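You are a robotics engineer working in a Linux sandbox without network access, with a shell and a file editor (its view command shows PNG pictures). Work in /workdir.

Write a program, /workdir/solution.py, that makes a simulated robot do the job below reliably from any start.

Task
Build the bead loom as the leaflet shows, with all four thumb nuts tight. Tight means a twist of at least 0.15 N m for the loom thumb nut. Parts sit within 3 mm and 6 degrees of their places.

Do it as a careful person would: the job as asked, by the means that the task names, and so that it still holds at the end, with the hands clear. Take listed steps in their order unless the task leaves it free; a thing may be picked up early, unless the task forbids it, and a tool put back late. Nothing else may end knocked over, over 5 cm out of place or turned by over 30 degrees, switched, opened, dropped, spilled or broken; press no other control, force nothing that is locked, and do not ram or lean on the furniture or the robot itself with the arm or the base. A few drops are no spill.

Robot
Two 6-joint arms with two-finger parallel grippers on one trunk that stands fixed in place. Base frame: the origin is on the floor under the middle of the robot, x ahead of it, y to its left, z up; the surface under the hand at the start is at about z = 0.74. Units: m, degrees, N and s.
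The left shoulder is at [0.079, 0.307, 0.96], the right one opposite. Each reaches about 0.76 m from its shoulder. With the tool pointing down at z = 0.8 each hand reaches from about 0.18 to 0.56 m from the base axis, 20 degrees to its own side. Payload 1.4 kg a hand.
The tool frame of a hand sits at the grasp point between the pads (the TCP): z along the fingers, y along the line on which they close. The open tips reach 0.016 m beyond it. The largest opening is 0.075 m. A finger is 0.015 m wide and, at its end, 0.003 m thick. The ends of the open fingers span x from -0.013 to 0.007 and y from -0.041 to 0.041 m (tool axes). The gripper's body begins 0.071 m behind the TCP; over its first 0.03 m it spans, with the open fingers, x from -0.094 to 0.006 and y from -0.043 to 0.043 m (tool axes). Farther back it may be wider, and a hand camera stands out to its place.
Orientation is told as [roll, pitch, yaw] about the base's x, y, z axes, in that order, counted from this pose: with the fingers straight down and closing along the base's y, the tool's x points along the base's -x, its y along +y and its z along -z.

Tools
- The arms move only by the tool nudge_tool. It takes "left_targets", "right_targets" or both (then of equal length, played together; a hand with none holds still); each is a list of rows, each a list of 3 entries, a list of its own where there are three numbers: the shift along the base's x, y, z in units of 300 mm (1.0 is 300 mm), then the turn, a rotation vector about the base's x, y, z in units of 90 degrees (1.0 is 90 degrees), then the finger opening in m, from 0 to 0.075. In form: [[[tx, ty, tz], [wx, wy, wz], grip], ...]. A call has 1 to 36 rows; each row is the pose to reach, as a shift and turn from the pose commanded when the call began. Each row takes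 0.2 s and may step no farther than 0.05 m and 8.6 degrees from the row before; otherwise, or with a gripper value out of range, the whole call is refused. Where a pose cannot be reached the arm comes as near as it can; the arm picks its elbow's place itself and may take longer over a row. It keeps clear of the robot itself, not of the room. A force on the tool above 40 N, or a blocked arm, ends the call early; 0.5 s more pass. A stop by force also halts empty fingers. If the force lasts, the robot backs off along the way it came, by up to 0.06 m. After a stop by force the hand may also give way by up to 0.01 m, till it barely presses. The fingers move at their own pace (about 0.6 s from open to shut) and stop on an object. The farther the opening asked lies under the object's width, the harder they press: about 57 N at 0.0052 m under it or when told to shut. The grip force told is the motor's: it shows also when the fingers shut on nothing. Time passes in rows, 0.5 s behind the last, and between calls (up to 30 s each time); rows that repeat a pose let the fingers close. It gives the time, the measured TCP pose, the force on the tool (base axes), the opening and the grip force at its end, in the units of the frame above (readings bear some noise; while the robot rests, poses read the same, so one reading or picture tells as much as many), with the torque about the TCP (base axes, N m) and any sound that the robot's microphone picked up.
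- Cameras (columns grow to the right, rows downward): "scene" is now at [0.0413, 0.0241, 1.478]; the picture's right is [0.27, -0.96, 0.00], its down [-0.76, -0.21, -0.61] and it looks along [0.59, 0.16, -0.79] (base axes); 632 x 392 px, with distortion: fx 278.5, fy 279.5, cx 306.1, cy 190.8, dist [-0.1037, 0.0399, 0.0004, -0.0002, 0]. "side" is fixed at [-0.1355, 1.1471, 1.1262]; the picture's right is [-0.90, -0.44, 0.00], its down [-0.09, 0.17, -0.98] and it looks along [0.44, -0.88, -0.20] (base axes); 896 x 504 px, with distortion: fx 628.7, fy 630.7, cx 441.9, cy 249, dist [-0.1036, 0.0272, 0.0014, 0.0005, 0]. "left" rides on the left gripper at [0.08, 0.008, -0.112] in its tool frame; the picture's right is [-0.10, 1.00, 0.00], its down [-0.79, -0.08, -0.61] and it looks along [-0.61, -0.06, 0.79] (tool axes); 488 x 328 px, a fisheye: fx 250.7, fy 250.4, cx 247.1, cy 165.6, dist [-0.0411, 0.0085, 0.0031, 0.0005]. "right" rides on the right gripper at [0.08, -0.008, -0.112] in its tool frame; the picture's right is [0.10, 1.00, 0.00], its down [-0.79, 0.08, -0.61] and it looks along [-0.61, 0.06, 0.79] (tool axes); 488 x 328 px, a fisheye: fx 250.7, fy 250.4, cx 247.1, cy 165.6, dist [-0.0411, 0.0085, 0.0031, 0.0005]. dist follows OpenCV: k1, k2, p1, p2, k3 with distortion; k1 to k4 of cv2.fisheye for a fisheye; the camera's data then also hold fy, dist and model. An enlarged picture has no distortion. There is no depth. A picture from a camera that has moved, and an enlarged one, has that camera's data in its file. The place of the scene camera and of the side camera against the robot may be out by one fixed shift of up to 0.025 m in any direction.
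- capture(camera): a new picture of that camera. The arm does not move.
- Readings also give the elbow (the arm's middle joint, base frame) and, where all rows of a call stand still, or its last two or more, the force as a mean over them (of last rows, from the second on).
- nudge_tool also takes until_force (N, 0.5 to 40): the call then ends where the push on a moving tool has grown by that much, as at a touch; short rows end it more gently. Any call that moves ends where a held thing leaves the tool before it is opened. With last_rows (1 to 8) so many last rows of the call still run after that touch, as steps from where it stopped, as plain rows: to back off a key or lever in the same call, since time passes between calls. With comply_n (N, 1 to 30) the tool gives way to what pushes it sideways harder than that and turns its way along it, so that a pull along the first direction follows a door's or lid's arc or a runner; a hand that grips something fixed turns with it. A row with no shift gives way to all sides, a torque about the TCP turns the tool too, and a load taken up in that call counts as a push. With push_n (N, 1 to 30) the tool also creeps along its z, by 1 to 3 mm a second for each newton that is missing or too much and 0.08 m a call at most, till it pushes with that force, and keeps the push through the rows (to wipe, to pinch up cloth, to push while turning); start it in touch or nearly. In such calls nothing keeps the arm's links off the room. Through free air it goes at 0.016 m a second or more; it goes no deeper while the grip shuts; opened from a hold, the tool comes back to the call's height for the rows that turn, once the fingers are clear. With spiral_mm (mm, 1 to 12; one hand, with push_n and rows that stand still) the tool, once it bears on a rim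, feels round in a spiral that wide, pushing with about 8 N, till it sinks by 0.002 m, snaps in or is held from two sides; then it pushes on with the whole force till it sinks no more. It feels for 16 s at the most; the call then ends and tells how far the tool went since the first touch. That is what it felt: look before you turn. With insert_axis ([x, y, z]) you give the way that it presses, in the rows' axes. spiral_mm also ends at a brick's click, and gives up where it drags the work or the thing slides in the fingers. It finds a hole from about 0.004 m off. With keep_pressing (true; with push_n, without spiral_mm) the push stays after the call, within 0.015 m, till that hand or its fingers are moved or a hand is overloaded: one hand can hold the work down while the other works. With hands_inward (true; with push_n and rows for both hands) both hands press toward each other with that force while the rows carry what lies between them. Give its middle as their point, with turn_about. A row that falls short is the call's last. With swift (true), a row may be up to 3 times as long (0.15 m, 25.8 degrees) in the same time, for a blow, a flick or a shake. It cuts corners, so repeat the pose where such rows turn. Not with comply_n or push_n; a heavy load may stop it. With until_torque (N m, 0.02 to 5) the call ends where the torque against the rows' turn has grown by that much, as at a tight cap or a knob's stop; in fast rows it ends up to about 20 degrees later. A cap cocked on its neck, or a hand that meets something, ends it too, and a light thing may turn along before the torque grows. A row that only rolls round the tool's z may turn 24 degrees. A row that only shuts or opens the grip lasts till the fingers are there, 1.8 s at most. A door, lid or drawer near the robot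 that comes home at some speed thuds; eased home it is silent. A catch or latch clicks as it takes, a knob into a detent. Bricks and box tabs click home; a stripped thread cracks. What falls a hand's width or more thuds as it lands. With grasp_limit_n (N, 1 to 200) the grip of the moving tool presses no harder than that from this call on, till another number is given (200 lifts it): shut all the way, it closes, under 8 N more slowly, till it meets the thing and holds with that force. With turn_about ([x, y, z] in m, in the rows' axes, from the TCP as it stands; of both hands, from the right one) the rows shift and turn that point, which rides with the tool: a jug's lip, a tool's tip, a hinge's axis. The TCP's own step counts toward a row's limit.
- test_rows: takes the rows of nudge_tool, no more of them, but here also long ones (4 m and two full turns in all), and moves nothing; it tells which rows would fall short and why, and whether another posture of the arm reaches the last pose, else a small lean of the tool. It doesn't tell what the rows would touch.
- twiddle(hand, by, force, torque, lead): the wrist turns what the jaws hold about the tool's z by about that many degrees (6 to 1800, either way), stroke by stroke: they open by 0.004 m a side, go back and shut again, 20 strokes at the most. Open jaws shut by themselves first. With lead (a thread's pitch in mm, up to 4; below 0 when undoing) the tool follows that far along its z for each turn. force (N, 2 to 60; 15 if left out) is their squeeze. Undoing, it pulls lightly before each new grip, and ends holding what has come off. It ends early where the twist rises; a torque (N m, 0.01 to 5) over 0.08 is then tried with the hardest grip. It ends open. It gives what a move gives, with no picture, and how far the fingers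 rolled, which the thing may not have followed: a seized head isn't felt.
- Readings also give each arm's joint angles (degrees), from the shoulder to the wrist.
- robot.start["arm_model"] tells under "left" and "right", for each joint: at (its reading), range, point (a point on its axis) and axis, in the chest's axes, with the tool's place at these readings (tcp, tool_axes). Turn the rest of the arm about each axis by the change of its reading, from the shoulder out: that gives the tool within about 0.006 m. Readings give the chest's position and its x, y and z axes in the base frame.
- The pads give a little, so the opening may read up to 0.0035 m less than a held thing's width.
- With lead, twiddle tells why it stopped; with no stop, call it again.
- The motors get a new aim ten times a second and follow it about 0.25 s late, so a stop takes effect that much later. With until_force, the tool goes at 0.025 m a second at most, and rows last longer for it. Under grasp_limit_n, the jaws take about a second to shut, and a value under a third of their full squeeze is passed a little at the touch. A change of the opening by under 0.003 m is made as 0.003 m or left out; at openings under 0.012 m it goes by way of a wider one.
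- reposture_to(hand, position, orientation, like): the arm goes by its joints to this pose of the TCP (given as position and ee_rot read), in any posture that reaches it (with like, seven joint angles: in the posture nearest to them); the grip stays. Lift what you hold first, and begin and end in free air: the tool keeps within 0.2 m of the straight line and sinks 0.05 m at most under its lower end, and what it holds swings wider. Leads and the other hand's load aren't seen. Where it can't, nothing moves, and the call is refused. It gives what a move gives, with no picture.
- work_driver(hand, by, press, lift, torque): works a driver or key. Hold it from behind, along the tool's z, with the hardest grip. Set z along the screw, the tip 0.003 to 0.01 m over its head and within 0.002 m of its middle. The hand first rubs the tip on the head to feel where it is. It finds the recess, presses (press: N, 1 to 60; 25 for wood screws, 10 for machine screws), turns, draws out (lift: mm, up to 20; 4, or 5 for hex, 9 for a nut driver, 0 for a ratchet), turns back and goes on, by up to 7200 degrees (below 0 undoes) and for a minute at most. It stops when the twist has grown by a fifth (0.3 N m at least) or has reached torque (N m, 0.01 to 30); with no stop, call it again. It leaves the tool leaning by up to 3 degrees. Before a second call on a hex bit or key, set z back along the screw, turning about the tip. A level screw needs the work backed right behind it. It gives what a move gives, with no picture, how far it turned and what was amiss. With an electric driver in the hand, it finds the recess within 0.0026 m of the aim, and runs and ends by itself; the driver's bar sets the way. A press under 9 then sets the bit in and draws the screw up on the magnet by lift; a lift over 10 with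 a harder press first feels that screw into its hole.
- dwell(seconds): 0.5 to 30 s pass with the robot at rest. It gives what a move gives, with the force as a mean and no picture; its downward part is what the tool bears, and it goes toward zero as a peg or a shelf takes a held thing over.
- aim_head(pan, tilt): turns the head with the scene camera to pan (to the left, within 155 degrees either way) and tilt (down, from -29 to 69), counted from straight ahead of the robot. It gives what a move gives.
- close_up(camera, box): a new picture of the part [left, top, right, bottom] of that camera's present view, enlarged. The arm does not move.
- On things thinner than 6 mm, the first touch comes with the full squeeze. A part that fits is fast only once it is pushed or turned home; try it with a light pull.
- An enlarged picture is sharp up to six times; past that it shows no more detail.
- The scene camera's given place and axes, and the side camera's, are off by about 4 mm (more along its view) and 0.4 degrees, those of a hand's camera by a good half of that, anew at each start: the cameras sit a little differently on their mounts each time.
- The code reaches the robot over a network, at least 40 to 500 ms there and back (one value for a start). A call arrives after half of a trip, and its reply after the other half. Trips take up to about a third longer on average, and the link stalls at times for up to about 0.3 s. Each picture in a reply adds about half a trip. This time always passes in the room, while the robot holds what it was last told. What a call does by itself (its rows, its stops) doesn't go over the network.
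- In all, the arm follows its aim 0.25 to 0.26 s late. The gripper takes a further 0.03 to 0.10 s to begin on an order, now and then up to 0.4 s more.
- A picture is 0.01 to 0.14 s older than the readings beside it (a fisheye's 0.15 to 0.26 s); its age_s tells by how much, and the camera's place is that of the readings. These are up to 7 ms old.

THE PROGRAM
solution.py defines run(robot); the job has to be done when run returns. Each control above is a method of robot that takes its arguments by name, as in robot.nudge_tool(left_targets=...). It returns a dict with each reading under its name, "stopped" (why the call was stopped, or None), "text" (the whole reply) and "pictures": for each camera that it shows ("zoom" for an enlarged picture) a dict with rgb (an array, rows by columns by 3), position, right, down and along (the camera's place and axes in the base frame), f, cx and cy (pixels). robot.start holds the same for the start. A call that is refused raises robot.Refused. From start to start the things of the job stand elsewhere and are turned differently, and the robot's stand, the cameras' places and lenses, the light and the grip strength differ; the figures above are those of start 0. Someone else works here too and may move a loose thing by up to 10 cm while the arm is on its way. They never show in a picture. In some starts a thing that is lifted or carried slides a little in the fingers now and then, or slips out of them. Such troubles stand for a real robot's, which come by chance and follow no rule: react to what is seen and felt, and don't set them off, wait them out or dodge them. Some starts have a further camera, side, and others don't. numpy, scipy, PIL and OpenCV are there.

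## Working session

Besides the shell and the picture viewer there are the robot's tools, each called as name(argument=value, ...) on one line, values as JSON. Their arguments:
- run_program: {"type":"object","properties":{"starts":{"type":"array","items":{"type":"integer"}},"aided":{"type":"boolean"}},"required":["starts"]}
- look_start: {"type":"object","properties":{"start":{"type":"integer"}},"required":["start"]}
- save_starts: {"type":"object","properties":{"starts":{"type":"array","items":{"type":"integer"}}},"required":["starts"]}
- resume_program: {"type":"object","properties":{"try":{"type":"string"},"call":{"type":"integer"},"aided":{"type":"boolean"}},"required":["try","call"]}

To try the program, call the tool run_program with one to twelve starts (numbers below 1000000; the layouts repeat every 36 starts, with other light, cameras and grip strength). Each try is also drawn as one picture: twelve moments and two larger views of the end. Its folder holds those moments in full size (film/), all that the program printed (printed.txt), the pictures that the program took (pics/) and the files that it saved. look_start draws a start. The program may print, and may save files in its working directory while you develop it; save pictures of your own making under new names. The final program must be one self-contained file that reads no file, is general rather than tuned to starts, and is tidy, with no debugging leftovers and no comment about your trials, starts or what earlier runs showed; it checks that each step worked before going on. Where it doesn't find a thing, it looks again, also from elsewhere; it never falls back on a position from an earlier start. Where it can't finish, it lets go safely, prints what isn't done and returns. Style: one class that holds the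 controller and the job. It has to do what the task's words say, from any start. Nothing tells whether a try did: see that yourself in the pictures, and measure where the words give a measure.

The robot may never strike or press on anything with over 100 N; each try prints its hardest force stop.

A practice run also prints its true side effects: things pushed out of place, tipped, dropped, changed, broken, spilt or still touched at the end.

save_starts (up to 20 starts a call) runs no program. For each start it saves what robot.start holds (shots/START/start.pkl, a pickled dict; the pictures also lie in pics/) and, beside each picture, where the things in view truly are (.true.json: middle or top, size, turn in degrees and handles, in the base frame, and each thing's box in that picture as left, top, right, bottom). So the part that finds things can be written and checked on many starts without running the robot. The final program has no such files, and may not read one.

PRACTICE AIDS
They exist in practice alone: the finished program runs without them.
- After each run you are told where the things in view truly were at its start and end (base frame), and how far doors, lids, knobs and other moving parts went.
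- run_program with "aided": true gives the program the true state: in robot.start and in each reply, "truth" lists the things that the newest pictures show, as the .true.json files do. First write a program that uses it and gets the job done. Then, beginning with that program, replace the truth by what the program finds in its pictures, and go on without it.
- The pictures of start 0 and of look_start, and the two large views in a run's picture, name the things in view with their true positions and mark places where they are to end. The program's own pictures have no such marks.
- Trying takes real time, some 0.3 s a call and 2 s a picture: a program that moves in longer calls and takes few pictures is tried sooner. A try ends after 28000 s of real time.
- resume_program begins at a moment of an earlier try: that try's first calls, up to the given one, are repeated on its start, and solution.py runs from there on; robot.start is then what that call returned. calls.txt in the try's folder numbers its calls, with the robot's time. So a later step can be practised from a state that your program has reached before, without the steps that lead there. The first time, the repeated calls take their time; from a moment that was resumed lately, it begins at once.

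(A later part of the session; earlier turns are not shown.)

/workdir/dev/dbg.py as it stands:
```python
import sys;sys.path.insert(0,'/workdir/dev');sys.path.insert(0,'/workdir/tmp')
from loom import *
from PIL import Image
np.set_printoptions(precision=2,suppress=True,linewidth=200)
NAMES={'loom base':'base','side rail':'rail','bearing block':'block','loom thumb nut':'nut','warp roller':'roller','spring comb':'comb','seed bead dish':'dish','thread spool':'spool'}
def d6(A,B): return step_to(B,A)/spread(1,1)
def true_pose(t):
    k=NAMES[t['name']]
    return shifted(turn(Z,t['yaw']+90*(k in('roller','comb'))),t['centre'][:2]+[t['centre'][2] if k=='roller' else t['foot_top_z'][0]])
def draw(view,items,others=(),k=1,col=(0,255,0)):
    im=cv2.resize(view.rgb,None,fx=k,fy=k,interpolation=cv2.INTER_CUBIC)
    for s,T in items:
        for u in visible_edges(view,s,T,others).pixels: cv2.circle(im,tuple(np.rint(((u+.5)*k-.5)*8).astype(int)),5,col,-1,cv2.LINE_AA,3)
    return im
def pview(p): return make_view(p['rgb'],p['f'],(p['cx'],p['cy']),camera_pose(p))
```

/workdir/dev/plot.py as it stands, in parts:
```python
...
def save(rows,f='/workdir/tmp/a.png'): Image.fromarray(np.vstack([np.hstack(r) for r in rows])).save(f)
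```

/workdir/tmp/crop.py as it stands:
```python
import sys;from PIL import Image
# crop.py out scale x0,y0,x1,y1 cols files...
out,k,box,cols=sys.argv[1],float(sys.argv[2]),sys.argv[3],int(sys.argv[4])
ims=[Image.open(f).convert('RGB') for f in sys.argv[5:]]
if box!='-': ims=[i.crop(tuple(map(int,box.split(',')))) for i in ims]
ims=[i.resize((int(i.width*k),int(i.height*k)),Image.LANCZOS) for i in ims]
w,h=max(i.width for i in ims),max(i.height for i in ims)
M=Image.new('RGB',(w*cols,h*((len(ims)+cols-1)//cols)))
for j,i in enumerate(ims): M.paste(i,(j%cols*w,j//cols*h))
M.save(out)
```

```bash
cd /workdir; cat src/d_scene.py; cat dev/debug.py
```

```text
# ------------------------------------------------------------------------------ reading the table

PIXEL = .0008
CERTAIN = .75  # the merit from which a part counts as surely found


def tiles_around(picture, middle):
    """Six parts of the head camera's picture that together show the table around middle."""
    tiles = []
    for xs in ((-.25, .03), (-.01, .32)):
        for ys in ((-.55, -.16), (-.2, .2), (.16, .55)):
            c = apply(inv(camera_pose(picture)), [(middle[0] + x, middle[1] + y, BOARD_TOP) for x in xs for y in ys])
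            flat = c[:, :2] / c[:, 2:]
            r2 = (flat ** 2).sum(1, keepdims=True)
            pixels = flat * (1 + picture["dist"][0] * r2 + picture["dist"][1] * r2 ** 2) * picture["f"]
            pixels = np.clip(pixels + [picture["cx"], picture["cy"]], 0, picture["rgb"].shape[1::-1])
            tiles.append([*pixels.min(0).tolist(), *pixels.max(0).tolist()])
    return tiles


def overhead_view(pictures, camera, middle):
    """Joins enlarged pictures into one that looks straight down from the same place on the table around middle."""
    f = (camera[2, 3] - BOARD_TOP) / PIXEL
    T = pose(np.array([-Y, -X, -Z]).T, camera[:3, 3])
    centre = (np.array([middle[1] + .6, middle[0] + .35]) - camera[1::-1, 3]) / PIXEL
    size = (int(1.2 / PIXEL), int(.62 / PIXEL))
    total, weight = np.zeros(size[::-1] + (3,), np.float32), np.full(size[::-1], 1e-6, np.float32)
    to_rays = inv([[f, 0, centre[0]], [0, f, centre[1]], [0, 0, 1]])
    for picture in pictures:
        K = np.array([[picture["f"], 0, picture["cx"]], [0, picture["f"], picture["cy"]], [0, 0, 1]])
        rows, columns = (np.minimum(np.arange(n), np.arange(n)[::-1]) for n in picture["rgb"].shape[:2])
        fade = np.minimum(rows[:, None], columns).astype(np.float32) ** 2
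        fade *= picture["rgb"].any(-1)
        warp = K @ camera[:3, :3].T @ T[:3, :3] @ to_rays
        fade = cv2.warpPerspective(fade, warp, size, flags=cv2.INTER_LINEAR | cv2.WARP_INVERSE_MAP)
        rgb = cv2.warpPerspective(picture["rgb"], warp, size, flags=cv2.INTER_CUBIC | cv2.WARP_INVERSE_MAP)
        total += rgb * fade[..., None]
        weight += fade
    view = make_view((total / weight[..., None]).astype(np.uint8), f, centre, T)
    view.tone[widened((weight < 1).astype(np.uint8), 4) > 0] = np.nan
    return view


def find_board(view):
    """The grey board on the wooden table."""
    cell = 4
    warmth = cv2.resize(view.tone[..., 2] + view.tone[..., 1] / 2, None, fx=1 / cell, fy=1 / cell,
                        interpolation=cv2.INTER_AREA)
    warmth = np.clip(np.nan_to_num(warmth, nan=np.nanmedian(warmth)), *np.nanpercentile(warmth, [15, 70]))
    size = (np.array([BOARD_LENGTH, BOARD_WIDTH]) / PIXEL / cell).astype(int)
    outer, middle, inner = (cv2.boxFilter(warmth, -1, tuple(size + grow), normalize=False) for grow in (24, 0, -24))
    contrast = (outer - middle) / (np.prod(size + 24) - np.prod(size))
    contrast -= (middle - inner) / (np.prod(size) - np.prod(size - 24))
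    row, column = np.unravel_index(contrast.argmax(), contrast.shape)
    guess = shifted(turn(Z, -90), unproject(view, [column * cell, row * cell], BOARD_TOP))
    trials = [shifted(guess, Z * dz) @ turn(Z, yaw) for dz in np.arange(-30, 31, 6) * MM for yaw in np.arange(-6, 6.1, .5)]
    starts = [T for _, T in slide(view, BOARD, trials, 40, scale=3)[:3]]
    fits = [fit([view], BOARD, guess, spread(30, (.25, .25, 5)), start=T) for T in starts]
    return max(fits, key=lambda found: found.gain)


def inside_board(board, points):
    """How far within the board's rim each point lies; below zero outside it."""
    local = np.abs((points[..., :2] - board[:2, 3]) @ board[:2, :2])
    return np.minimum(BOARD_LENGTH / 2 - local[..., 0], BOARD_WIDTH / 2 - local[..., 1])


def floor_under(scene, points):
    """The height of the table, the board or the base's top under each point."""
    z = TABLE_TOP + np.clip(3 * inside_board(scene.board, points), 0, BOARD_TOP - TABLE_TOP)
    local = apply(inv(scene.base), points)
    return np.where((np.abs(local[:, :2]) < [.148, .09]).all(1), points[:, 2] - local[:, 2] + 16 * MM, z)


def colour_masks(view, board):
    """Which pixels of the overhead view show which colour, judged against the board's grey felt."""
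    log = np.log(cv2.GaussianBlur(view.rgb, (0, 0), 1).astype(np.float32) + 8)
    felt = np.zeros(log.shape[:2], np.uint8)
    corners = [(x * .38, y * .14, 0) for x, y in ((-1, -1), (1, -1), (1, 1), (-1, 1))]
    cv2.fillConvexPoly(felt, project(view, apply(board, corners)).astype(np.int32), 1)
    seen = view.rgb.any(-1)
    samples = log[(felt > 0) & seen][::20]
    warmth = samples[:, 0] - samples[:, 2]
    log -= np.median(samples[warmth < np.median(warmth)], axis=0)
    warm, pink = log[..., 0] - log[..., 2], (log[..., 0] + log[..., 2]) / 2 - log[..., 1]
    beige = (pink > -.14) & (pink < -.015) & seen
    table = np.median(warm[(felt == 0) & beige & (warm > .2)])
    bluer, cooler = log[..., 2] - background(log[..., 2]), background(warm) - warm
    pale = (np.abs(pink) < .07) & (warm > -.05) & (warm < table - .05)
    return dict(wood=beige & (warm > table + .11), brown=(pink > .01) & (pink < .16) & (warm > .22),
                pink=(pink > .25) & (warm > .15), purple=(pink > .15) & (warm < .15),
                brass=without_specks((pink < -.15) & (warm > .25), 3), teal=(pink < -.06) & (warm < -.08),
                white=pale & ((bluer > .25) | (cooler > .07) & (warm > .05) & (bluer > -.4)),
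                table=beige & (warm > .17))


def background(values):
    """The median of the surroundings, about a hand's width across."""
    small = np.clip(values[::4, ::4] * 80 + 128, 0, 255).astype(np.uint8)
    return (cv2.resize(cv2.medianBlur(small, 21), values.shape[::-1]).astype(np.float32) - 128) / 80


def widened(values, cells):
    return cv2.dilate(values, cv2.getStructuringElement(cv2.MORPH_ELLIPSE, (2 * cells + 1,) * 2))


def without_specks(mask, width):
    return cv2.morphologyEx(mask.astype(np.uint8), cv2.MORPH_OPEN, np.ones((width, width))) > 0


def large_patches(mask, area):
    """Only those patches of the mask that cover more than that area."""
    _, labels, stats, _ = cv2.connectedComponentsWithStats(without_specks(mask, 5).astype(np.uint8))
    large = stats[:, cv2.CC_STAT_AREA] * PIXEL ** 2 > area
    large[0] = False
    return cv2.dilate(large[labels].astype(np.uint8), np.ones((9, 9))) > 0


def silhouette(view, s, T, low=(0, 0), size=None):
    """The pixels that a shape covers, in the window of that size whose corner is at low."""
    mask = np.zeros(view.rgb.shape[:2] if size is None else size[::-1], np.uint8)
    for body in s.solids:
        pixels = np.rint(np.clip(project(view, apply(T, body.points)) - low, -9e3, 9e3)).astype(np.int32)
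        cv2.fillConvexPoly(mask, cv2.convexHull(pixels), 1)
    return mask > 0


def colour_overlap(view, k, T, mask, covered):
    """How well (0 to 1) the part's silhouette agrees with the pixels of its colours around it."""
    pixels = project(view, apply(T, k.shape.edges[:, :3]))
    low = np.clip(pixels.min(0) - 10, 0, np.array(mask.shape[::-1]) - 1).astype(int)
    high = np.clip(pixels.max(0) + 10, low + 1, mask.shape[::-1]).astype(int)
    window = np.s_[low[1]:high[1], low[0]:high[0]]
    own = silhouette(view, k.shape, T, low, high - low)
    near = (cv2.dilate(own.astype(np.uint8), np.ones((13, 13))) > 0) & ~covered[window]
    own, coloured = own & near, mask[window] & near
    both = (own & coloured).sum()
    return both / (coloured.sum() + 30) * min(1., 2 * both / (own.sum() + 30))


def colour_seeds(view, k, masks, covered, most):
    """Places and headings where the part's colours show in the right pattern, likeliest first."""
    cell = 4
    small = {name: cv2.GaussianBlur(cv2.resize((masks[name] & ~covered).astype(np.float32), None, fx=1 / cell,
                                               fy=1 / cell, interpolation=cv2.INTER_AREA), (0, 0), 1.3)
             for name in k.colours}
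    yaws = np.arange(0, 180, min(10., .2 / k.size)) if len(k.probes) > 1 else np.zeros(1)
    best = np.zeros_like(small[k.colours[0]])
    heading = np.zeros_like(best)
    for yaw in yaws:
        way = -np.array([np.sin(yaw * DEG), np.cos(yaw * DEG)]) * MM / PIXEL / cell
        match = np.mean([np.sqrt(np.roll(small[name], np.rint(-x * way[::-1]).astype(int), (0, 1)))
                         for x, name in k.probes], axis=0) ** 2
        heading[match > best] = yaw
        best = np.maximum(best, match)
    seeds = []
    while len(seeds) < most and best.max() > .15:
        row, column = (int(i) for i in np.unravel_index(best.argmax(), best.shape))
        seeds.append((unproject(view, (np.array([column, row]) + .5) * cell, BOARD_TOP + k.middle[2]), heading[row, column]))
        way = np.array([np.sin(heading[row, column] * DEG), np.cos(heading[row, column] * DEG)]) * k.size * .7
        ends = [tuple(int(i) for i in (column, row) + side * way / PIXEL / cell) for side in (-1, 1)]
        cv2.line(best, *ends, 0, 9)
    return seeds


def landed(k, T, eye, level):
    """The pose slid along the line of sight until the part's lowest point is at that level."""
    ray = point(T, k.middle) - eye
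    return shifted(T, ray / ray[2] * (level - (k.shape.edges[:, :3] @ T[2, :3]).min() - T[2, 3]))


def ground_at(scene, k, middle):
    """The levels on which a part there may lie, lowest first, and the direction of a rim that it may lean on."""
    levels = [TABLE_TOP, BOARD_TOP, point(scene.base, Z * 16 * MM)[2]]
    for upper, T, half in ((2, scene.base, (.15, .092)), (1, scene.board, (BOARD_LENGTH / 2, BOARD_WIDTH / 2))):
        within = half - np.abs(point(inv(T), middle)[:2])
        if within.min() > k.size + .008:
            return [levels[upper]], None
        if within.min() > -k.size - .008 and (upper == 1 or within.min() > -k.size / 2):
            return levels[upper - 1:upper + 1], T[:3, 1 - within.argmin()]
    return levels[:1], None


def unsteadiness(scene, k, T):
    """How far the pose is from resting: sunk into the floor, or with its middle outside its feet."""
    points = apply(T, k.shape.edges[:, :3])
    gaps = points[:, 2] - floor_under(scene, points)
    feet = cv2.convexHull((points[gaps < max(gaps.min() + MM, 3 * MM), :2] / MM).astype(np.float32))
    outside = -cv2.pointPolygonTest(feet, tuple(point(T, k.middle)[:2] / MM), True) * MM
    return max(0, outside) + max(0, abs(gaps.min()) - 4 * MM)


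def ways_to_lie(scene, k, middle, yaw):
    """Groups of trial poses with their middle there, each with its level and its doubt about the lean."""
    levels, rim = ground_at(scene, k, middle)
    groups = [(level, [np.eye(4)], 1.5) for level in levels]
    if rim is not None:
        steepest = min(36, .7 / k.size + 10) if k.size < .1 else 4
        groups.append((levels[0], turn(rim, np.array([-3, -2, -1, 1, 2, 3]) * steepest / 3), 8))
    for up, _ in k.rests:
        if k.round_about is not None and abs(up @ k.round_about) > .5:
            yaws = np.zeros(1)
        elif len(k.probes) == 1 or up is X:
            yaws = np.arange(0, 360 // (1 + (len(k.probes) > 1)), 20)
        else:
            yaws = yaw + np.linspace(-1, 1, 7) * min(18, .45 / k.size)
            yaws = np.r_[yaws, yaws + 180] if up is Y and len(k.same) == 2 else yaws
        for level, leans, doubt in groups:
            turns = (np.array(leans)[:, None] @ turn(Z, yaws) @ aligning(up, Z)).reshape(-1, 4, 4)
            yield shifted(turns, middle - point(turns, k.middle)), level, doubt


def fit_resting(view, k, T, level, doubt, others, scatter=4.):
    """Fits a part whose lowest point is at that level, with that doubt about its lean."""
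    for _ in range(2):
        T = landed(k, T, view.T[:3, 3], level)
        found = fit([view], k.shape, T, spread((8, 8, 1.5), (doubt, doubt, 8)), others, scatter=scatter)
        T, scatter = found.T, 2
    return found


def identify(view, scene, k, middle, yaw, others, reach, overlap=lambda T: 1.):
    """The best-fitting way for such a part to lie near middle."""
    starts = []
    for trials, level, doubt in ways_to_lie(scene, k, middle, yaw):
        matches = slide(view, k.shape, [landed(k, T, view.T[:3, 3], level) for T in trials], reach, others)
        rated = [(match * overlap(T) - min(.05, 5 * unsteadiness(scene, k, T)), T) for match, T in matches[:8]]
        rated.sort(key=lambda start: -start[0])
        starts += [(rating, T, level, doubt) for rating, T in rated[:1 + (doubt > 5)]]
    best = max(start[0] for start in starts)
    found = [fit_resting(view, k, *start[1:], others) for start in starts if start[0] >= best - .4 * abs(best)]
    most = max(result.count for result in found) + 5
    for result in found:
        edges = (result.score + 1.5 * result.gain / most) / 2
        result.merit = edges + overlap(result.T) / 2 - min(.2, 25 * unsteadiness(scene, k, result.T))
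    return max(found, key=lambda result: result.merit)


def find_leaflet(view, board):
    """The leaflet's card, which stands behind the board; None if it does not show."""
    guess = board @ at_mm(0, 230, -10)
    T = slide(view, LEAFLET, [guess @ turn(Z, yaw) for yaw in np.arange(-30, 31)], 120, scale=3)[0][1]
    found = fit([view], LEAFLET, T, spread((10, 10, 1), (1, .2, 3)))
    return found.T if found.score > .2 else None


def find_base(view, board, wood):
    """The base, either way round, near the widest patch of wood."""
    patch = cv2.blur(wood[::4, ::4].astype(np.float32), (50, 50))
    row, column = np.unravel_index(patch.argmax(), patch.shape)
    middle = shifted(board, unproject(view, [column * 4, row * 4], BOARD_TOP) - board[:3, 3])
    matches = slide(view, BASE, [middle @ turn(Z, yaw) for yaw in np.arange(0, 180, 1.5)], 90, scale=3)
    fits = [fit([view], BASE, T @ turn(Z, flip), spread((6, 6, 2), (1, 1, 3)))
            for _, T in matches[:2] for flip in (0, 180)]
    return max(fits, key=lambda found: found.gain)


def solids_of(scene, without=None):
    """The solids of the board, the base and the parts."""
    things = [(BOARD, shifted(scene.board, -2 * MM * Z)), (BASE, scene.base)]
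    things += [(KINDS[part.kind].shape, part.T) for part in scene.parts if part is not without]
    return [body for s, T in things for body in placed(shape(solids=s.solids), T).solids]


def loom_shape(scene, without=None):
    """The base and the parts that sit on it, where they stand."""
    seated = [part for part in scene.parts if part.place is not None and part is not without]
    return join(placed(BASE, scene.base), *[placed(KINDS[part.kind].shape, part.T) for part in seated])


def scene_shape(scene, without=None):
    loose = [part for part in scene.parts if part.place is None and part is not without]
    return join(placed(BOARD, scene.board), loom_shape(scene, without),
                *[placed(KINDS[part.kind].shape, part.T) for part in loose])


def move_loom(scene, base):
    for part in scene.parts:
        if part.place is not None:
            part.T = base @ inv(scene.base) @ part.T
    scene.base = base


def refit(view, s, T, deviation, yaws, reach):
    """Fits a large shape close to where it was or, failing that, turned by up to yaws and reach pixels away."""
    found = fit([view], s, T, deviation)
    if found.score < .42:
        matches = slide(view, s, T @ turn(Z, np.arange(-yaws, yaws + 1)), reach, scale=3)
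        found = max([found] + [fit([view], s, T, deviation) for _, T in matches[:3]], key=lambda result: result.gain)
    return found


def follow_loom(view, scene):
    """Finds the board and the loom again; tells whether the loom showed."""
    board = refit(view, BOARD, scene.board, spread((5, 5, .05), (.01, .01, 1)), 8, 60)
    if board.score > .25 and norm(step_to(scene.board, board.T) / spread(1, .2)) > 1:
        scene.board = board.T
    loom = refit(view, placed(loom_shape(scene), inv(scene.base)), scene.base, spread((4, 4, .7), (.7, 1.5, 2)), 45, 300)
    if loom.score > .25:
        move_loom(scene, loom.T)
    return loom.score > .25


def still_there(view, scene, part):
    """Whether a known part shows where it was last seen or put. What a hand camera keeps missing is no part."""
    k = KINDS[part.kind]
    found = fit([view], k.shape, part.T, spread((1.5, 1.5, 1), 1.5), solids_of(scene, part), scatter=2)
    if part.place is not None:
        return found.score > .25
    unmoved = found.score > max(.25, .8 * part.score) and norm(step_to(found.T, part.T)[:3]) < .003
    if unmoved and part.misses > 1:
        scene.foreign |= silhouette(view, k.shape, part.T)
    return unmoved and part.misses <= 1 and (part.merit > CERTAIN or part.misses > 0)


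def covered_pixels(view, scene):
    """The pixels of an overhead view that show the known parts, or things that are no parts."""
    covered = scene.foreign.copy()
    if scene.leaflet is not None:
        covered |= widened(silhouette(view, LEAFLET, scene.leaflet).astype(np.uint8), 6) > 0
    for part in scene.parts:
        covered |= silhouette(view, KINDS[part.kind].shape, part.T)
    return covered


def find_parts(view, scene, masks, name):
    """Adds the parts of one kind that the scene lacks, as far as they show."""
    k = KINDS[name]
    missing = len(k.places) - sum(part.kind == name for part in scene.parts)
    if not missing:
        return
    covered = covered_pixels(view, scene) | ("wood" in k.colours) & silhouette(view, BASE, scene.base)
    mask = np.any([masks[colour] for colour in k.colours], axis=0)
    others, found = solids_of(scene), []
    for middle, yaw in colour_seeds(view, k, masks, covered, missing + 9):
        if sum(result.merit > CERTAIN for result in found) < missing:
            result = identify(view, scene, k, middle, yaw, others, 20, lambda T: colour_overlap(view, k, T, mask, covered))
            twins = [other for other in found if norm(point(other.T, k.middle) - point(result.T, k.middle)) < .015]
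            if all(result.merit > other.merit for other in twins):
                found = [other for other in found if not any(other is twin for twin in twins)] + [result]
    found.sort(key=lambda result: -result.merit)
    scene.parts += [Record(kind=name, T=result.T, score=result.score, merit=result.merit, place=None, misses=0)
                    for result in found[:missing] if result.merit > .5]


def first_scene(pictures, middle):
    """The board, the leaflet and the base, and the head camera's pose corrected so that the board lies level."""
    head = camera_pose(pictures[0])
    seen = find_board(overhead_view(pictures, head, middle))
    board = shifted(turn(Z, np.arctan2(seen.T[1, 0], seen.T[0, 0]) / DEG), [*seen.T[:2, 3], BOARD_TOP])
    head = board @ inv(seen.T) @ head
    view = overhead_view(pictures, head, middle)
    masks = colour_masks(view, board)
    scene = Record(head=head, middle=middle, board=board, leaflet=find_leaflet(view, board), parts=[],
                   foreign=large_patches(masks["brass"], .002))
    scene.cloth, scene.table = (cv2.remap(mask.astype(np.uint8), project(view, GRID).astype(np.float32), None,
                                          cv2.INTER_NEAREST) > 0 for mask in (scene.foreign, masks["table"]))
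    base = find_base(view, board, masks["wood"] & ~covered_pixels(view, scene))
    scene.base = base.T
    return scene if min(seen.score, base.score) > .25 else None


def add_new_parts(view, scene):
    masks = colour_masks(view, scene.board)
    for name in ("rail", "roller", "dish", "spool", "comb", "block", "nut"):
        find_parts(view, scene, masks, name)




# ============================================================ DEV ONLY
import pickle, time, os, traceback, json
from PIL import Image
np.set_printoptions(precision=1, suppress=True, linewidth=200)
_cfg = json.load(open('/workdir/dev/cfg.json'))
_fits = []
_fit = fit
def fit(views, s, expected, deviation, others=(), start=None, scatter=4.):
    r = _fit(views, s, expected, deviation, others, start, scatter)
    if hasattr(views[0], 'q'):
        _fits.append((Record(**vars(views[0])), s, expected, others, r))
    return r
def _draw(view, items, im=None, col=(0, 255, 0)):
    im = view.rgb.copy() if im is None else im
    for s, T, others in items:
        for u in visible_edges(view, s, T, others).pixels:
            cv2.circle(im, tuple(int(v) for v in np.rint(u * 8)), 5, col, -1, cv2.LINE_AA, 3)
    return im
def _d(A, B): return step_to(A, B) / spread(1, 1)
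class Done(BaseException): pass
class Debug(LoomBuilder):
    n = 0; steps = 0; last = None
    def log(self, *a):
        with open('log.txt', 'a') as f: print(f'[{self.n}]', *a, file=f)
    def call(self, control, **kw):
        before = self.reading
        r = super().call(control, **kw); self.n += 1
        if control == 'nudge_tool':
            for a in self.arms:
                rows = kw.get(a.name + '_targets')
                if rows:
                    with open('motion.txt', 'a') as f: print(self.n, a.side, int(bool(r['stopped']) or 'push_n' in kw), int(a.load is not None), len(rows), *np.round(np.r_[rows[-1][0], rows[-1][1]], 6).tolist(), *r[a.name + '_position'], *r[a.name + '_ee_rot'], *r[a.name + '_wrist_force'], file=f)
        if r.get('truth'): self.truth = r['truth']
        if r.get('stopped'): self.log('  stop', {k: v for k, v in kw.items() if 'targets' not in k}, r['stopped'][:60])
        if 'spiral_mm' in kw: self.log('  spiral', [l for l in r['text'].split('\n') if not l.startswith(('left_', 'right_', 'chest', 'head', 't:'))])
        return r
    def shot(self, tag, first):
        if not _fits: return ''
        groups = {}
        for f in _fits: groups.setdefault(id(f[1]), []).append(f)
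        out = []; im = self.last[1] if self.last and self.last[0] == self.n else None
        for fs in groups.values():
            v, s, e, o, r = max(fs, key=lambda f: f[4].gain)
            im = _draw(v, [(s, r.T, o)], im, (0, 255, 0) if tag == 'world' else (255, 0, 0))
            out.append(f's{r.score:.2f} n{r.count:.0f} {_d(e, r.T)}')
        self.last = (self.n, im); Image.fromarray(im).save(f'v{self.n:04d}.jpg', quality=90); _fits.clear()
        self.log('  ' + tag, *out)
    def take_bearings(self, arm, view, *a, **k):
        self.shot('held', 0); ok = super().take_bearings(arm, view, *a, **k); self.shot('world', 0); return ok
    def find_near(self, *a):
        try: return super().find_near(*a)
        finally: self.shot('near', 0)
    def study_load(self, arm, s):
        try: super().study_load(arm, s)
        finally: self.shot('held', 0)
    def find_mount(self, arm):
        super().find_mount(arm); self.shot('mount', 0)
    def calibrate_arm(self, arm):
        super().calibrate_arm(arm); self.log('error', arm.name, arm.error)
    def settle(self, arm, goal, *a):
        n = self.n; super().settle(arm, goal, *a); self.log('  settle', self.n - n, _d(goal, self.tool(arm)))
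    def feel(self, arm, goal, *a):
        left = super().feel(arm, goal, *a)
        self.log('  feel', f'{left*1000:.1f}', _d(goal, self.tool(arm)), self.reading[arm.name + '_wrist_force']); return left
    def grip(self, arms, opening, **k):
        super().grip(arms, opening, **k)
        if opening == 0: self.log('  shut', [self.width(a) for a in arms])
    def play(self, paths, **k):
        r = super().play(paths, **k)
        if 'until_torque' in k:
            a = paths[0][0]; self.log('  stroke', k['until_torque'], int(np.abs(paths[0][1] - self.joints(a)).sum(1).argmin()), '/', len(paths[0][1]), self.reading[a.name + '_moment'], self.reading[a.name + '_wrist_force'])
        return r
    def carry(self, part, move):
        if np.isfinite(move.cost):
            k = KINDS[part.kind]; T = move.start @ k.grasps.tools[move.grasp]; G = move.goal @ k.grasps.tools[move.grasp]
            self.log('CARRY', part.kind, part.T[:3, 3] * 1000, '->', move.place if move.place is not None else move.goal[:3, 3] * 1000, move.arm.name,
                     f'cost {move.cost:.1f} tilt {angle(T[:3,2],-Z):.0f} grasp', k.grasps.tools[move.grasp][:3, 3] * 1000, 'q', joints_for(move.arm, T).round(), joints_for(move.arm, G).round())
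        super().carry(part, move)
    def bring_base(self):
        self.log('BASE', self.scene.base[:3, 3] * 1000); super().bring_base()
    def tighten(self, nut):
        self.log('TIGHTEN', nut.place); super().tighten(nut)
    def zoom(self, camera, window):
        p = super().zoom(camera, window)
        if camera == 'scene': self.pics = (getattr(self, 'pics', []) + [p])[-6:]
        return p
    def survey(self):
        if self.steps and getattr(self, 'resumed', False): self.resumed = False; return
        old = list(self.scene.parts) if self.scene else []
        super().survey(); S = self.scene; v = overhead_view(self.pics, S.head, S.middle)
        Image.fromarray(_draw(v, [(BASE, S.base, solids_of(S)[len(BOARD.solids) + len(BASE.solids):])] + [(KINDS[p.kind].shape, p.T, solids_of(S, p)) for p in S.parts])).save(f's{self.n:04d}.jpg', quality=88)
        self.log('SURVEY t', round(self.reading['t']), len(S.parts), 'base', S.base[:3, 3] * 1000, (Rotation.from_matrix(S.base[:3, :3]).as_euler('xyz', degrees=True)),
                 'gone', [(p.kind, p.place) for p in old if not any(p is q for q in S.parts)],
                 'new', [f'{p.kind}{p.T[:3,3]*1000}m{p.merit:.2f}' for p in S.parts if old and not any(p is q for q in old)])
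        self.steps += 1
        pickle.dump({k: v for k, v in vars(self).items() if k not in ('robot', 'reading', 'pics', 'last')}, open(f'state{self.n}.pkl', 'wb'))
        if self.steps > _cfg.get('steps', 99) or self.undone() and self.undone()[0][0] == _cfg.get('until') or self.troubles >= _cfg.get('troubles', 99): raise Done()
    troubles = 0
    def advance(self):
        try: super().advance()
        except Exception as e:
            self.troubles += 1
            self.log('SETBACK', repr(e)[:200])
            if not isinstance(e, RuntimeError): self.log(traceback.format_exc())
            raise
def run(robot):
    if robot.start.get('pictures') and robot.start['t'] == 0: d = Debug(robot)
    else:
        d = Debug.__new__(Debug); vars(d).update(pickle.load(open(_cfg['state'], 'rb')))
        d.robot, d.reading, d.resumed, d.steps, d.troubles = robot, robot.start, True, 1, 0
        if 'left_position' not in d.reading: d.reading = robot.dwell(seconds=.5); d.n += 1
    try: d.build()
    except Done: pass
    import resource; d.log('END', resource.getrusage(0).ru_maxrss // 1024, 'MB', round(time.process_time()), 's cpu')
```

```bash
cd /workdir; cp -r src tmp/src_c5; cat src/c_match.py; cat tmp/lg.py tmp/f.sh tmp/pl.sh
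```

```text
# ----------------------------------------------------------------------------- fitting outlines
# A view is a picture without distortion: rgb, f, centre, the camera's pose T, and tone, which is the
# log of brightness and colour, or NaN where nothing is seen.

def camera_pose(picture):
    u, _, vt = np.linalg.svd(np.array([picture["right"], picture["down"], picture["along"]]).T)
    return pose(u @ vt, picture["position"])


def make_view(rgb, f, centre, T):
    mix = np.array([[.3, .5, .2], [1.2, -1.2, 0], [.5, .5, -1]], np.float32)
    tone = cv2.GaussianBlur(np.log(rgb.astype(np.float32) + 20) @ mix.T, (0, 0), .8)
    return Record(rgb=rgb, tone=tone, f=f, centre=np.array(centre, float), T=T)


def project(view, points):
    c = (points - view.T[:3, 3]) @ view.T[:3, :3]
    return c[..., :2] / np.maximum(c[..., 2:], 1e-3) * view.f + view.centre


def unproject(view, pixels, z):
    """Where the rays through these pixels reach the height z."""
    flat = (np.asarray(pixels, float) - view.centre) / view.f
    rays = np.concatenate([flat, np.ones_like(flat[..., :1])], -1) @ view.T[:3, :3].T
    return view.T[:3, 3] + rays * (z - view.T[2, 3]) / rays[..., 2:]


def hidden(points, eye, solids, margin):
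    """Which points lie behind one of the solids, grown by margin, as seen from eye."""
    result = np.zeros(len(points), bool)
    for body in solids:
        gap = points @ body.planes[:, :3].T + body.planes[:, 3] - margin
        rate = (eye - points) @ body.planes[:, :3].T
        t = -gap / np.where(np.abs(rate) < 1e-12, 1e-12, rate)
        enters, leaves = np.where(rate < 0, t, 0).max(1), np.where(rate >= 0, t, 1).min(1)
        result |= np.maximum(enters, 0) < np.minimum(leaves, 1)
    return result


def in_line_of_sight(view, s, T, solids):
    """Those of the solids that could hide some of the shape."""
    pixels = project(view, apply(T, s.edges[::7, :3]))
    low, high = pixels.min(0) - 40, pixels.max(0) + 40
    spans = [project(view, body.points) for body in solids]
    return [body for body, u in zip(solids, spans) if (u.min(0) < high).all() and (u.max(0) > low).all()]


def visible_edges(view, s, T, others=(), most=400):
    """Evenly spaced edge samples that show: their points, pixels, and directions along and across."""
    e, eye = s.edges, point(inv(T), view.T[:3, 3])
    rays = unit(eye - e[:, :3])
    faces1, faces2 = (rays * e[:, 6:9]).sum(1), (rays * e[:, 9:12]).sum(1)
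    e = e[np.where(e[:, 12] > 0, faces1 * faces2 < 0, np.maximum(faces1, faces2) > .05)]
    points = apply(T, e[:, :3])
    pixels = project(view, points)
    steps = project(view, points + e[:, 3:6] @ T[:3, :3].T) - pixels
    inside = (pixels > 3).all(1) & (pixels < np.array(view.tone.shape[1::-1]) - 4).all(1)
    run = np.cumsum(norm(steps, axis=1) * inside)
    i = np.flatnonzero(np.diff(np.floor(run / max(3, run.max(initial=0) / most)), prepend=0))
    i = i[~hidden(e[i, :3], eye, s.solids, -.9 * MM)]
    i = i[~hidden(points[i], view.T[:3, 3], others, -1 * MM)]
    along = unit(steps[i])
    return Record(points=points[i], pixels=pixels[i], along=along, across=along[:, ::-1] * [-1, 1], count=len(i))


def edge_strength(view, edges, reach):
    """How clearly (0 to 1) the picture has a matching edge at each offset across each sample."""
    offsets = np.arange(-reach - 1, reach + 2)[:, None, None] * edges.across[:, None, None]
    grid = edges.pixels[:, None, None] + offsets + np.array([[-2], [0], [2]]) * edges.along[:, None, None]
    tone = cv2.remap(view.tone, grid.astype(np.float32).reshape(edges.count, -1, 2), None, cv2.INTER_LINEAR,
                     borderMode=cv2.BORDER_REPLICATE).reshape(edges.count, -1, 3, 3)
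    across = norm((tone[:, 2:] - tone[:, :-2]).mean(2), axis=-1) / 2
    along = norm(tone[:, 1:-1, 2] - tone[:, 1:-1, 0], axis=-1) / 4
    strength = np.fmax(across - along, 0)
    return strength / (strength + .07)


def shares(edges):
    """Weights under which samples that fall on the same edge of the picture count once together."""
    apart = cdist(edges.pixels, edges.pixels, "sqeuclidean")
    return 1 / (np.exp(-apart / 6) * (edges.along @ edges.along.T) ** 2).sum(1)


def pixel_rates(view, edges, pivot):
    """How far each sample moves across its edge for a step of the shape's pose."""
    c = (edges.points - view.T[:3, 3]) @ view.T[:3, :3]
    depth = -(edges.across * c[:, :2]).sum(1) / c[:, 2]
    rates = np.c_[edges.across, depth] * view.f / c[:, 2:] @ view.T[:3, :3].T
    return np.c_[rates, np.cross(edges.points - pivot, rates)]


def fit(views, s, expected, deviation, others=(), start=None, scatter=4.):
    """The pose of a shape whose edges lie best on those of the views, near the expected pose.

    Many trial poses, scattered by some pixels about start, climb the edge strength together.
    deviation is a spread or an information matrix. The score is the mean strength of the edges,
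    and gain how much more strength they gather than chance would give.
    """
    T = expected if start is None else start
    prior = np.diag(deviation ** -2.) if deviation.ndim == 1 else deviation
    random = np.random.default_rng(0)
    screens = [in_line_of_sight(view, s, T, others) for view in views]
    for wide in [scatter] * (scatter > 2) + [min(scatter, 2), 0]:
        reach = int(3 * wide + 5)
        shown = [(view, visible_edges(view, s, T, screen)) for view, screen in zip(views, screens)]
        shown = [(view, edges) for view, edges in shown if edges.count]
        n = sum(edges.count for _, edges in shown)
        if n < 8:
            return Record(T=T, score=0., gain=0., count=n, information=prior)
        J = np.vstack([pixel_rates(view, edges, T[:3, 3]) for view, edges in shown])
        weights = np.concatenate([shares(edges) for _, edges in shown])
        strength = np.vstack([edge_strength(view, edges, reach) for view, edges in shown]) * weights[:, None]
        JJ, home = (J[:, :, None] * J[:, None]).reshape(n, 36), step_to(T, expected)
        cloud = np.linalg.cholesky(inv(J.T @ J / n / (wide ** 2 / 3 + 1e-6) + prior))
        steps = random.standard_normal((40 if wide else 1, 6)) @ cloud.T
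        steps[0] = 0
        rows = np.arange(n) * (2 * reach + 1)
        for blur in (2, 1.3, .8) if wide > 2 else (1.2, .7) if wide else (.6,):
            smooth = gaussian_filter1d(strength, blur, axis=1, mode="nearest")
            smooth, slope = smooth.ravel(), np.gradient(smooth, axis=1).ravel()
            for _ in range(6):
                offset = np.clip(steps @ J.T + reach, 0, 2 * reach - 1e-6)
                i, part = offset.astype(int) + rows, offset % 1
                value = smooth[i] + (smooth[i + 1] - smooth[i]) * part
                pull = (slope[i] + (slope[i + 1] - slope[i]) * part) @ J / 2 + (home - steps) @ prior
                information = (value @ JJ).reshape(-1, 6, 6) / (2 * blur ** 2 + 3) + prior
                steps = steps + 1.5 * np.linalg.solve(information, pull[..., None])[..., 0]
        gains = value.sum(1) - (((steps - home) @ prior) * (steps - home)).sum(1)
        best = gains.argmax()
        T = moved(T, steps[best])
    return Record(T=T, score=value[best].sum() / (weights.sum() + 5), gain=gains[best] - strength.mean() * n,
                  count=weights.sum(), information=information[best])


def edge_maps(view, scale):
    """Edge strength in twelve directions, in a picture that is smaller by scale."""
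    kept = vars(view).setdefault("maps", {})
    if scale not in kept:
        small = cv2.resize(view.tone, None, fx=1 / scale, fy=1 / scale, interpolation=cv2.INTER_AREA)
        small = cv2.GaussianBlur(small, (0, 0), .5)
        gx, gy = cv2.Sobel(small, -1, 1, 0) / 8, cv2.Sobel(small, -1, 0, 1) / 8
        xx, xy, yy = (gx * gx).sum(-1), (gx * gy).sum(-1), (gy * gy).sum(-1)
        maps = []
        for a in np.arange(0, 180, 15) * DEG:
            c, s = np.float32(np.cos(a)), np.float32(np.sin(a))
            across = np.abs(c * c * xx + 2 * c * s * xy + s * s * yy)
            g = np.fmax(np.sqrt(across) - 2 * np.sqrt(np.abs(xx + yy - across)), 0) ** 2
            g = g / (g + .03 ** 2)
            maps.append(g - .7 * cv2.blur(g, (9, 9)))
        kept[scale] = np.array(maps)
    return kept[scale]


def slide(view, s, poses, reach, others=(), scale=2):
    """Each pose shifted across the view, by reach pixels at most, to where it matches best; best first."""
    maps, r = edge_maps(view, scale), int(reach / scale) + 1
    others = in_line_of_sight(view, s, poses[0], others)
    shown = [(T, visible_edges(view, s, T, others, 150)) for T in poses]
    shown = [(T, edges, np.rint((edges.pixels + .5) / scale - .5).astype(int)) for T, edges in shown if edges.count]
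    if not shown:
        return [(0., poses[0])]
    every = np.vstack([cells for _, _, cells in shown])
    low, high = np.maximum(every.min(0) - r, 0), every.max(0) + r + 1
    patch = np.pad(maps[:, low[1]:high[1], low[0]:high[0]], ((0, 0), (r, r + 1), (r, r + 1)))
    windows = np.lib.stride_tricks.sliding_window_view(patch, (2 * r + 1, 2 * r + 1), (1, 2))
    found = []
    for T, edges, cells in shown:
        ways = np.rint(np.arctan2(edges.across[:, 1], edges.across[:, 0]) / DEG / 15).astype(int) % 12
        total = windows[ways, cells[:, 1] - low[1], cells[:, 0] - low[0]].sum(0)
        total = cv2.GaussianBlur(total, (0, 0), .7) / (edges.count + 10)
        row, column = np.unravel_index(total.argmax(), total.shape)
        depth = (edges.points.mean(0) - view.T[:3, 3]) @ view.T[:3, 2]
        shift = view.T[:3, :2] @ [column - r, row - r] * scale * depth / view.f
        found.append((total.max(), shifted(T, shift)))
    return sorted(found, key=lambda match: -match[0])


"""compact digest of run logs: python3 tmp/lg.py 019 [start..]"""
import sys,glob,re,numpy as np
for d in sorted(glob.glob(f'runs/{sys.argv[1]}_start*')):
    n=d.split('start')[1]
    if sys.argv[2:] and n not in sys.argv[2:]: continue
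    out=[];cur=None;t=0;rep=None
    for l in open(d+'/log.txt'):
        m=re.match(r'\[(\d+)\]\s+(\S+)(.*)',l)
        if not m: continue
        c,w,rest=m.groups()
        if w=='CARRY':
            a=rest.split();arm='L' if ' left ' in rest else 'R';to=re.search(r'-> (\S)',rest).group(1)
            cost=float(re.search(r'cost (\S+)',rest).group(1))
            out.append(f"{a[0][:3]}{to if to!='[' else '~'}{arm}"+(f'(c{cost:.0f})' if cost>3 else ''));cur=c
        elif w=='TIGHTEN': out.append('T'+rest.strip());cur=c;k=0
        elif w=='stroke':
            k+=1;out[-1]=out[-1].split('#')[0]+f'#{k}'
        elif w=='BASE': cur=c
        elif w in('held','world','near') and cur:
            v=np.array(re.search(r'\[(.*?)\]',rest).group(1).split(),float);s=float(rest.split()[0][1:])
            if np.abs(v[:3]).max()>(2 if w=='held' else 4) or np.abs(v[3:]).max()>2 or s<.3: out.append(f'<{c} {w} s{s} {" ".join(f"{x:.0f}" for x in v)}>')
        elif w=='spiral': out.append(f'<{c} spiral{"+" if "sank" in rest else "-"}>')
        elif w=='stop' and 'until' not in rest and 'spiral' not in rest: out.append(f'<{c} stop {rest[:70]}>')
        elif w=='SETBACK': out.append(f'!!{c} {rest[15:-2]}!!')
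        elif w=='SURVEY':
            t=rest.split()[1];g=rest[rest.index('gone'):]
            if g.strip()!='gone [] new []': out.append(f'{{{c} '+re.sub(r"['\"]|, None|\.\d(?!\d)",'',g).replace('gone [] ','').replace(' new []','')+'}')
    print(f'== {n} t={t}:',' '.join(out))
# f.sh try start from to
awk -F'[][]' -v a=$3 -v b=$4 '$2>=a && $2<=b' /workdir/runs/$1_start$2/log.txt | grep -v ' stop ' | sed 's/"[a-z]* joints allow[^"]*",//; s/the commanded pose.*//; s/.the [a-z]* tool went since the first touch//; s/stopped in row 2//; s/  */ /g; s/\[ /[/g' | cut -c1-${5:-200}; echo
cd /workdir;export OMP_NUM_THREADS=1 OPENBLAS_NUM_THREADS=1;python3 tmp/p1.py 0 1 2 3 4 5 6 7 > tmp/o1.txt 2>&1 & python3 tmp/p1.py 8 9 13 15 16 17 18 19 > tmp/o2.txt 2>&1; wait; cat tmp/o1.txt tmp/o2.txt
```

```bash
cd /workdir; python3 tmp/lg.py 020 8; grep -n -B6 "met something" runs/020_start8/log.txt | cut -c1-190 | head -70
```

```text
== 8 t=1082: spo~R dis~L <77 world s0.51 -2 6 -3 1 0 0> nut~L rai0L <142 world s0.56 -0 -4 1 -0 -0 -0> <152 spiral+> <154 held s0.39 0 0 -1 -0 2 0> rai1R rol0L rol1R com0L com1R blo1R <336 spiral-> blo0L(c4) !!356 the fingers met something on their way to the block!! blo0L(c6) blo3R(c4) <418 spiral-> <430 spiral-> <444 spiral+> <457 spiral+> !!460 the block does not go into its place!! {472 gone [(block)] new [block[579 112 750]m0.79]} blo2L <474 near s0.1 2 1 0 0 0 -1> !!474 the block does not lie as it was seen!! blo2L <484 near s0.1 2 2 0 -0 -0 -0> !!484 the block does not lie as it was seen!! {492 gone [(block)] new [block[ 735 -370  747]m0.90]} blo3R(c6) <514 spiral+> blo~L(c14) !!531 the fingers met something on their way to the block!! blo~L(c15) !!546 the fingers met something on their way to the block!! {554 gone [(block)] new [block[675.  369 749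]m0.83]} blo~L(c16) !!562 the fingers met something on their way to the block!! {570 gone [(block)] new [block[681 370 749. ]m0.84]}
179-[348] SURVEY t 629 16 base [456.5  -1.  748.5] [  1.3  -0.1 -90.1] gone [] new []
180-[348] CARRY block [748.4 213.4 740.7] -> 0 left cost 4.0 tilt 44 grasp [ 0.  11.3 18.2] q [-6. 74. 45. 13. -1.  0.] [-28.  29. 117. -11.  19.  21.]
181-[350]   world s0.59 n136 [ 2.8  0.8  0.3  0.1 -0.3 -0. ]
182-[350]   near s0.51 n97 [ 0.2 -0.  -0.1 -0.  -1.3 -0.5]
183-[355]   settle 5 [-1.5  1.6 -1.9  0.   0.4  0. ]
184-[356]   feel 4.3 [ 2.9 -0.4  4.6  0.2 -0.7  0. ] [-3.4, 0.7, 0.4]
185:[356] SETBACK RuntimeError('the fingers met something on their way to the block')
--
293-[526] SURVEY t 988 16 base [456.9   0.9 747.9] [  1.2  -0.3 -90.3] gone [] new []
294-[526] CARRY block [667.  369.2 749. ] -> [485.8 298.4 759. ] left cost 13.9 tilt 30 grasp [-25.5 -11.8   6. ] q [ 13.  64.  58.  31. -20. -35.] [ -9.  37. 106.  31.  29.  84.]
295-[528]   world s0.54 n200 [ 1.4  0.8  0.6  0.6  0.2 -0.5]
296-[528]   near s0.46 n88 [ 0.3 -0.2 -0.1 -1.1 -0.2 -0.3]
297-[530]   settle 2 [ 0.5  0.1 -0.7 -0.1  0.1  0.2]
298-[531]   feel 13.1 [ 2.   0.5 13.  -0.3 -0.6 -0.1] [1.5, 0.4, 5.8]
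299:[531] SETBACK RuntimeError('the fingers met something on their way to the block')
--
302-[541]   world s0.54 n192 [ 3.2  2.2  0.4  0.6  0.6 -0.6]
303-[541]   near s0.44 n81 [ 0.6 -0.1  0.  -1.  -0.3 -0.4]
304-[543]   settle 2 [ 0.8 -0.3  0.2 -0.2  0.1 -0.2]
305-[544]   stop {'until_force': 8} stopped in row 5 (left hand): the force on the tool changed 
306-[545]   stop {'until_force': 8} stopped in row 5 (left hand): the force on the tool changed 
307-[546]   feel 13.0 [ 4.3 -0.8 12.8 -0.  -1.   0.2] [0.1, 0.1, 5.4]
308:[546] SETBACK RuntimeError('the fingers met something on their way to the block')
309-[554] SURVEY t 1048 16 base [457.    1.  747.7] [  1.3  -0.3 -90.4] gone [('block', None)] new ['block[675.  369.1 749.1]m0.83']
310-[554] CARRY block [675.  369.1 749.1] -> [485.8 298.4 759. ] left cost 15.8 tilt 35 grasp [ 8.6 -9.4  6. ] q [ 6. 68. 52. 24. 14. 23.] [ -6.  38. 106.  27.  33.  80.]
311-[556]   world s0.43 n171 [ 0.5  2.9  0.1  0.5  0.2 -0.1]
312-[556]   near s0.35 n105 [ 0.1  0.1 -0.2  0.3  0.1  0.1]
313-[561]   settle 5 [-0.8  0.2  1.6 -0.4  0.1  0.3]
314-[562]   feel 15.9 [ 7.1  0.4 16.2  0.5 -1.9 -0.4] [0.9, 0.2, 3.5]
315:[562] SETBACK RuntimeError('the fingers met something on their way to the block')
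```

```bash
cd /workdir; cat dev/replay.py tmp/p1.py; ls runs/020_start8 | tr '\n' ' ' | cut -c1-600; python3 tmp/crop.py tmp/a.png 1 - 2 runs/020_start8/v0528.jpg runs/020_start8/v0541.jpg runs/020_start8/v0556.jpg; python3 -c "
from PIL import Image
im=Image.open('runs/020_start8/s0526.jpg');print(im.size);im.save('tmp/b.png')"
```

```text
from dbg import *
import pickle,glob,json,re
def picture(run,call):
    calls=[int(l.split()[0]) for l in open(f'/workdir/runs/{run}/calls.txt') if 'close_up' in l]
    f=sorted(glob.glob(f'/workdir/runs/{run}/pics/*_zoom.png'),key=lambda f:int(f.split('/')[-1].split('_')[0]))[calls.index(call)]
    p=json.load(open(f[:-3]+'json'));p['rgb']=np.array(Image.open(f).convert('RGB'));return p
def state(run,call):
    n=max(c for c in (int(re.search(r'state(\d+)',f).group(1)) for f in glob.glob(f'/workdir/runs/{run}/state*.pkl')) if c<=call)
    b=LoomBuilder.__new__(LoomBuilder);vars(b).update(pickle.load(open(f'/workdir/runs/{run}/state{n}.pkl','rb')));return b
def hand_view(b,arm,run,call,width):
    b.zoom=lambda c,w: picture(run,call);b.reading={arm.name+'_grip_width':width};return b.look(arm,None)
def events(run):
    for l in open(f'/workdir/runs/{run}/log.txt'):
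        m=re.match(r'\[(\d+)\]\s+(\S+)(.*)',l)
        if m: yield int(m.group(1)),m.group(2),m.group(3)
def tiles(run,call):
    return [picture(run,c) for c in range(call-5,call+1)]
import sys,time;sys.path.insert(0,'dev')
t0=time.time()
from dbg import *;from data import *
print('import',round(time.time()-t0,1))
import pickle
def load(n): return pickle.load(open(f'tmp/scene{n}.pkl','rb'))
arms=[Record(name=n,side=s,error=np.zeros(9),drift=np.eye(4),mishaps=[]) for n,s in (('left',1),('right',-1))]
def desc(m,k):
    T=m.start@k.grasps.tools[m.grasp];return f"{m.arm.name[0]}{m.cost:.1f}/t{angle(T[:3,2],-Z):.0f}"
if __name__=='__main__':
  for n in map(int,sys.argv[1:]):
    S=load(n);t0=time.time();out=[]
    rev=S.base[0,1]<0;y0=S.board[1,3]*.6
    S.base=shifted(turn(Z,90 if rev else -90),[.503 if rev else .443,y0,.75])
    for p in S.parts:
        if p.kind in('spool','dish','nut') and (np.abs(point(inv(S.base),p.T[:3,3])[:2])<[.18,.12]).all(): p.T=shifted(p.T,[.58-p.T[0,3],.12*np.sign(p.T[1,3]-y0)+y0-p.T[1,3],0]);p.T[0,3]+=.04*rev
    for name,k in KINDS.items():
        free=list(range(len(k.places)))
        for step in range(12):
            ps=[p for p in S.parts if p.kind==name and p.place is None]
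            if not ps: break
            pl=free[:1] if name=='rail' and not rev else free[-1:] if name=='rail' else free
            ms=[(plan_move(arms,S,p,pl,np.zeros(GRID.shape[:2],bool),0),p) for p in ps]
            if min(m.cost for m,p in ms)>5.5: ms=[(plan_move(arms,S,p,pl,np.zeros(GRID.shape[:2],bool)),p) for p in ps]
            m,p=min(ms,key=lambda a:a[0].cost)
            if not np.isfinite(m.cost): out.append(f'FAIL {name} {[(p.T[:3,3].round(3),round(angle(p.T[:3,2],Z))) for p in ps]}');break
            if m.cost>3.5 or m.place is None: out.append(name+' '+desc(m,k)+(f'->rest{rest_of(k,m.goal)}' if m.place is None else ''))
            p.T=m.goal;p.place=m.place
            if m.place is not None: free.remove(m.place)
            else:
                u=k.same[:,:3,:3]@k.rests[rest_of(k,m.goal)][0];u=u[(u@m.goal[2,:3]).argmax()];z=apply(m.goal,k.shape.edges[:,:3])[:,2].min()
                T=pose(aligning(m.goal[:3,:3]@u,Z)[:3,:3]@m.goal[:3,:3],m.goal[:3,3]);p.T=shifted(T,Z*(z-apply(T,k.shape.edges[:,:3])[:,2].min()))
    print(n,f'{time.time()-t0:.0f}s','; '.join(out),flush=True)
calls.txt film film.png log.txt motion.txt pics printed.txt s0042.jpg s0065.jpg s0089.jpg s0110.jpg s0133.jpg s0164.jpg s0194.jpg s0221.jpg s0250.jpg s0281.jpg s0311.jpg s0348.jpg s0364.jpg s0398.jpg s0472.jpg s0482.jpg s0492.jpg s0526.jpg s0539.jpg s0554.jpg s0570.jpg solution.py state110.pkl state133.pkl state164.pkl state194.pkl state221.pkl state250.pkl state281.pkl state311.pkl state348.pkl state364.pkl state398.pkl state42.pkl state472.pkl state482.pkl state492.pkl state526.pkl state539.pkl state554.pkl state570.pkl state65.pkl state89.pkl v0018.jpg v0020.jpg v0022.jpg v0024.jpg v0026.jp
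(1499, 775)
```

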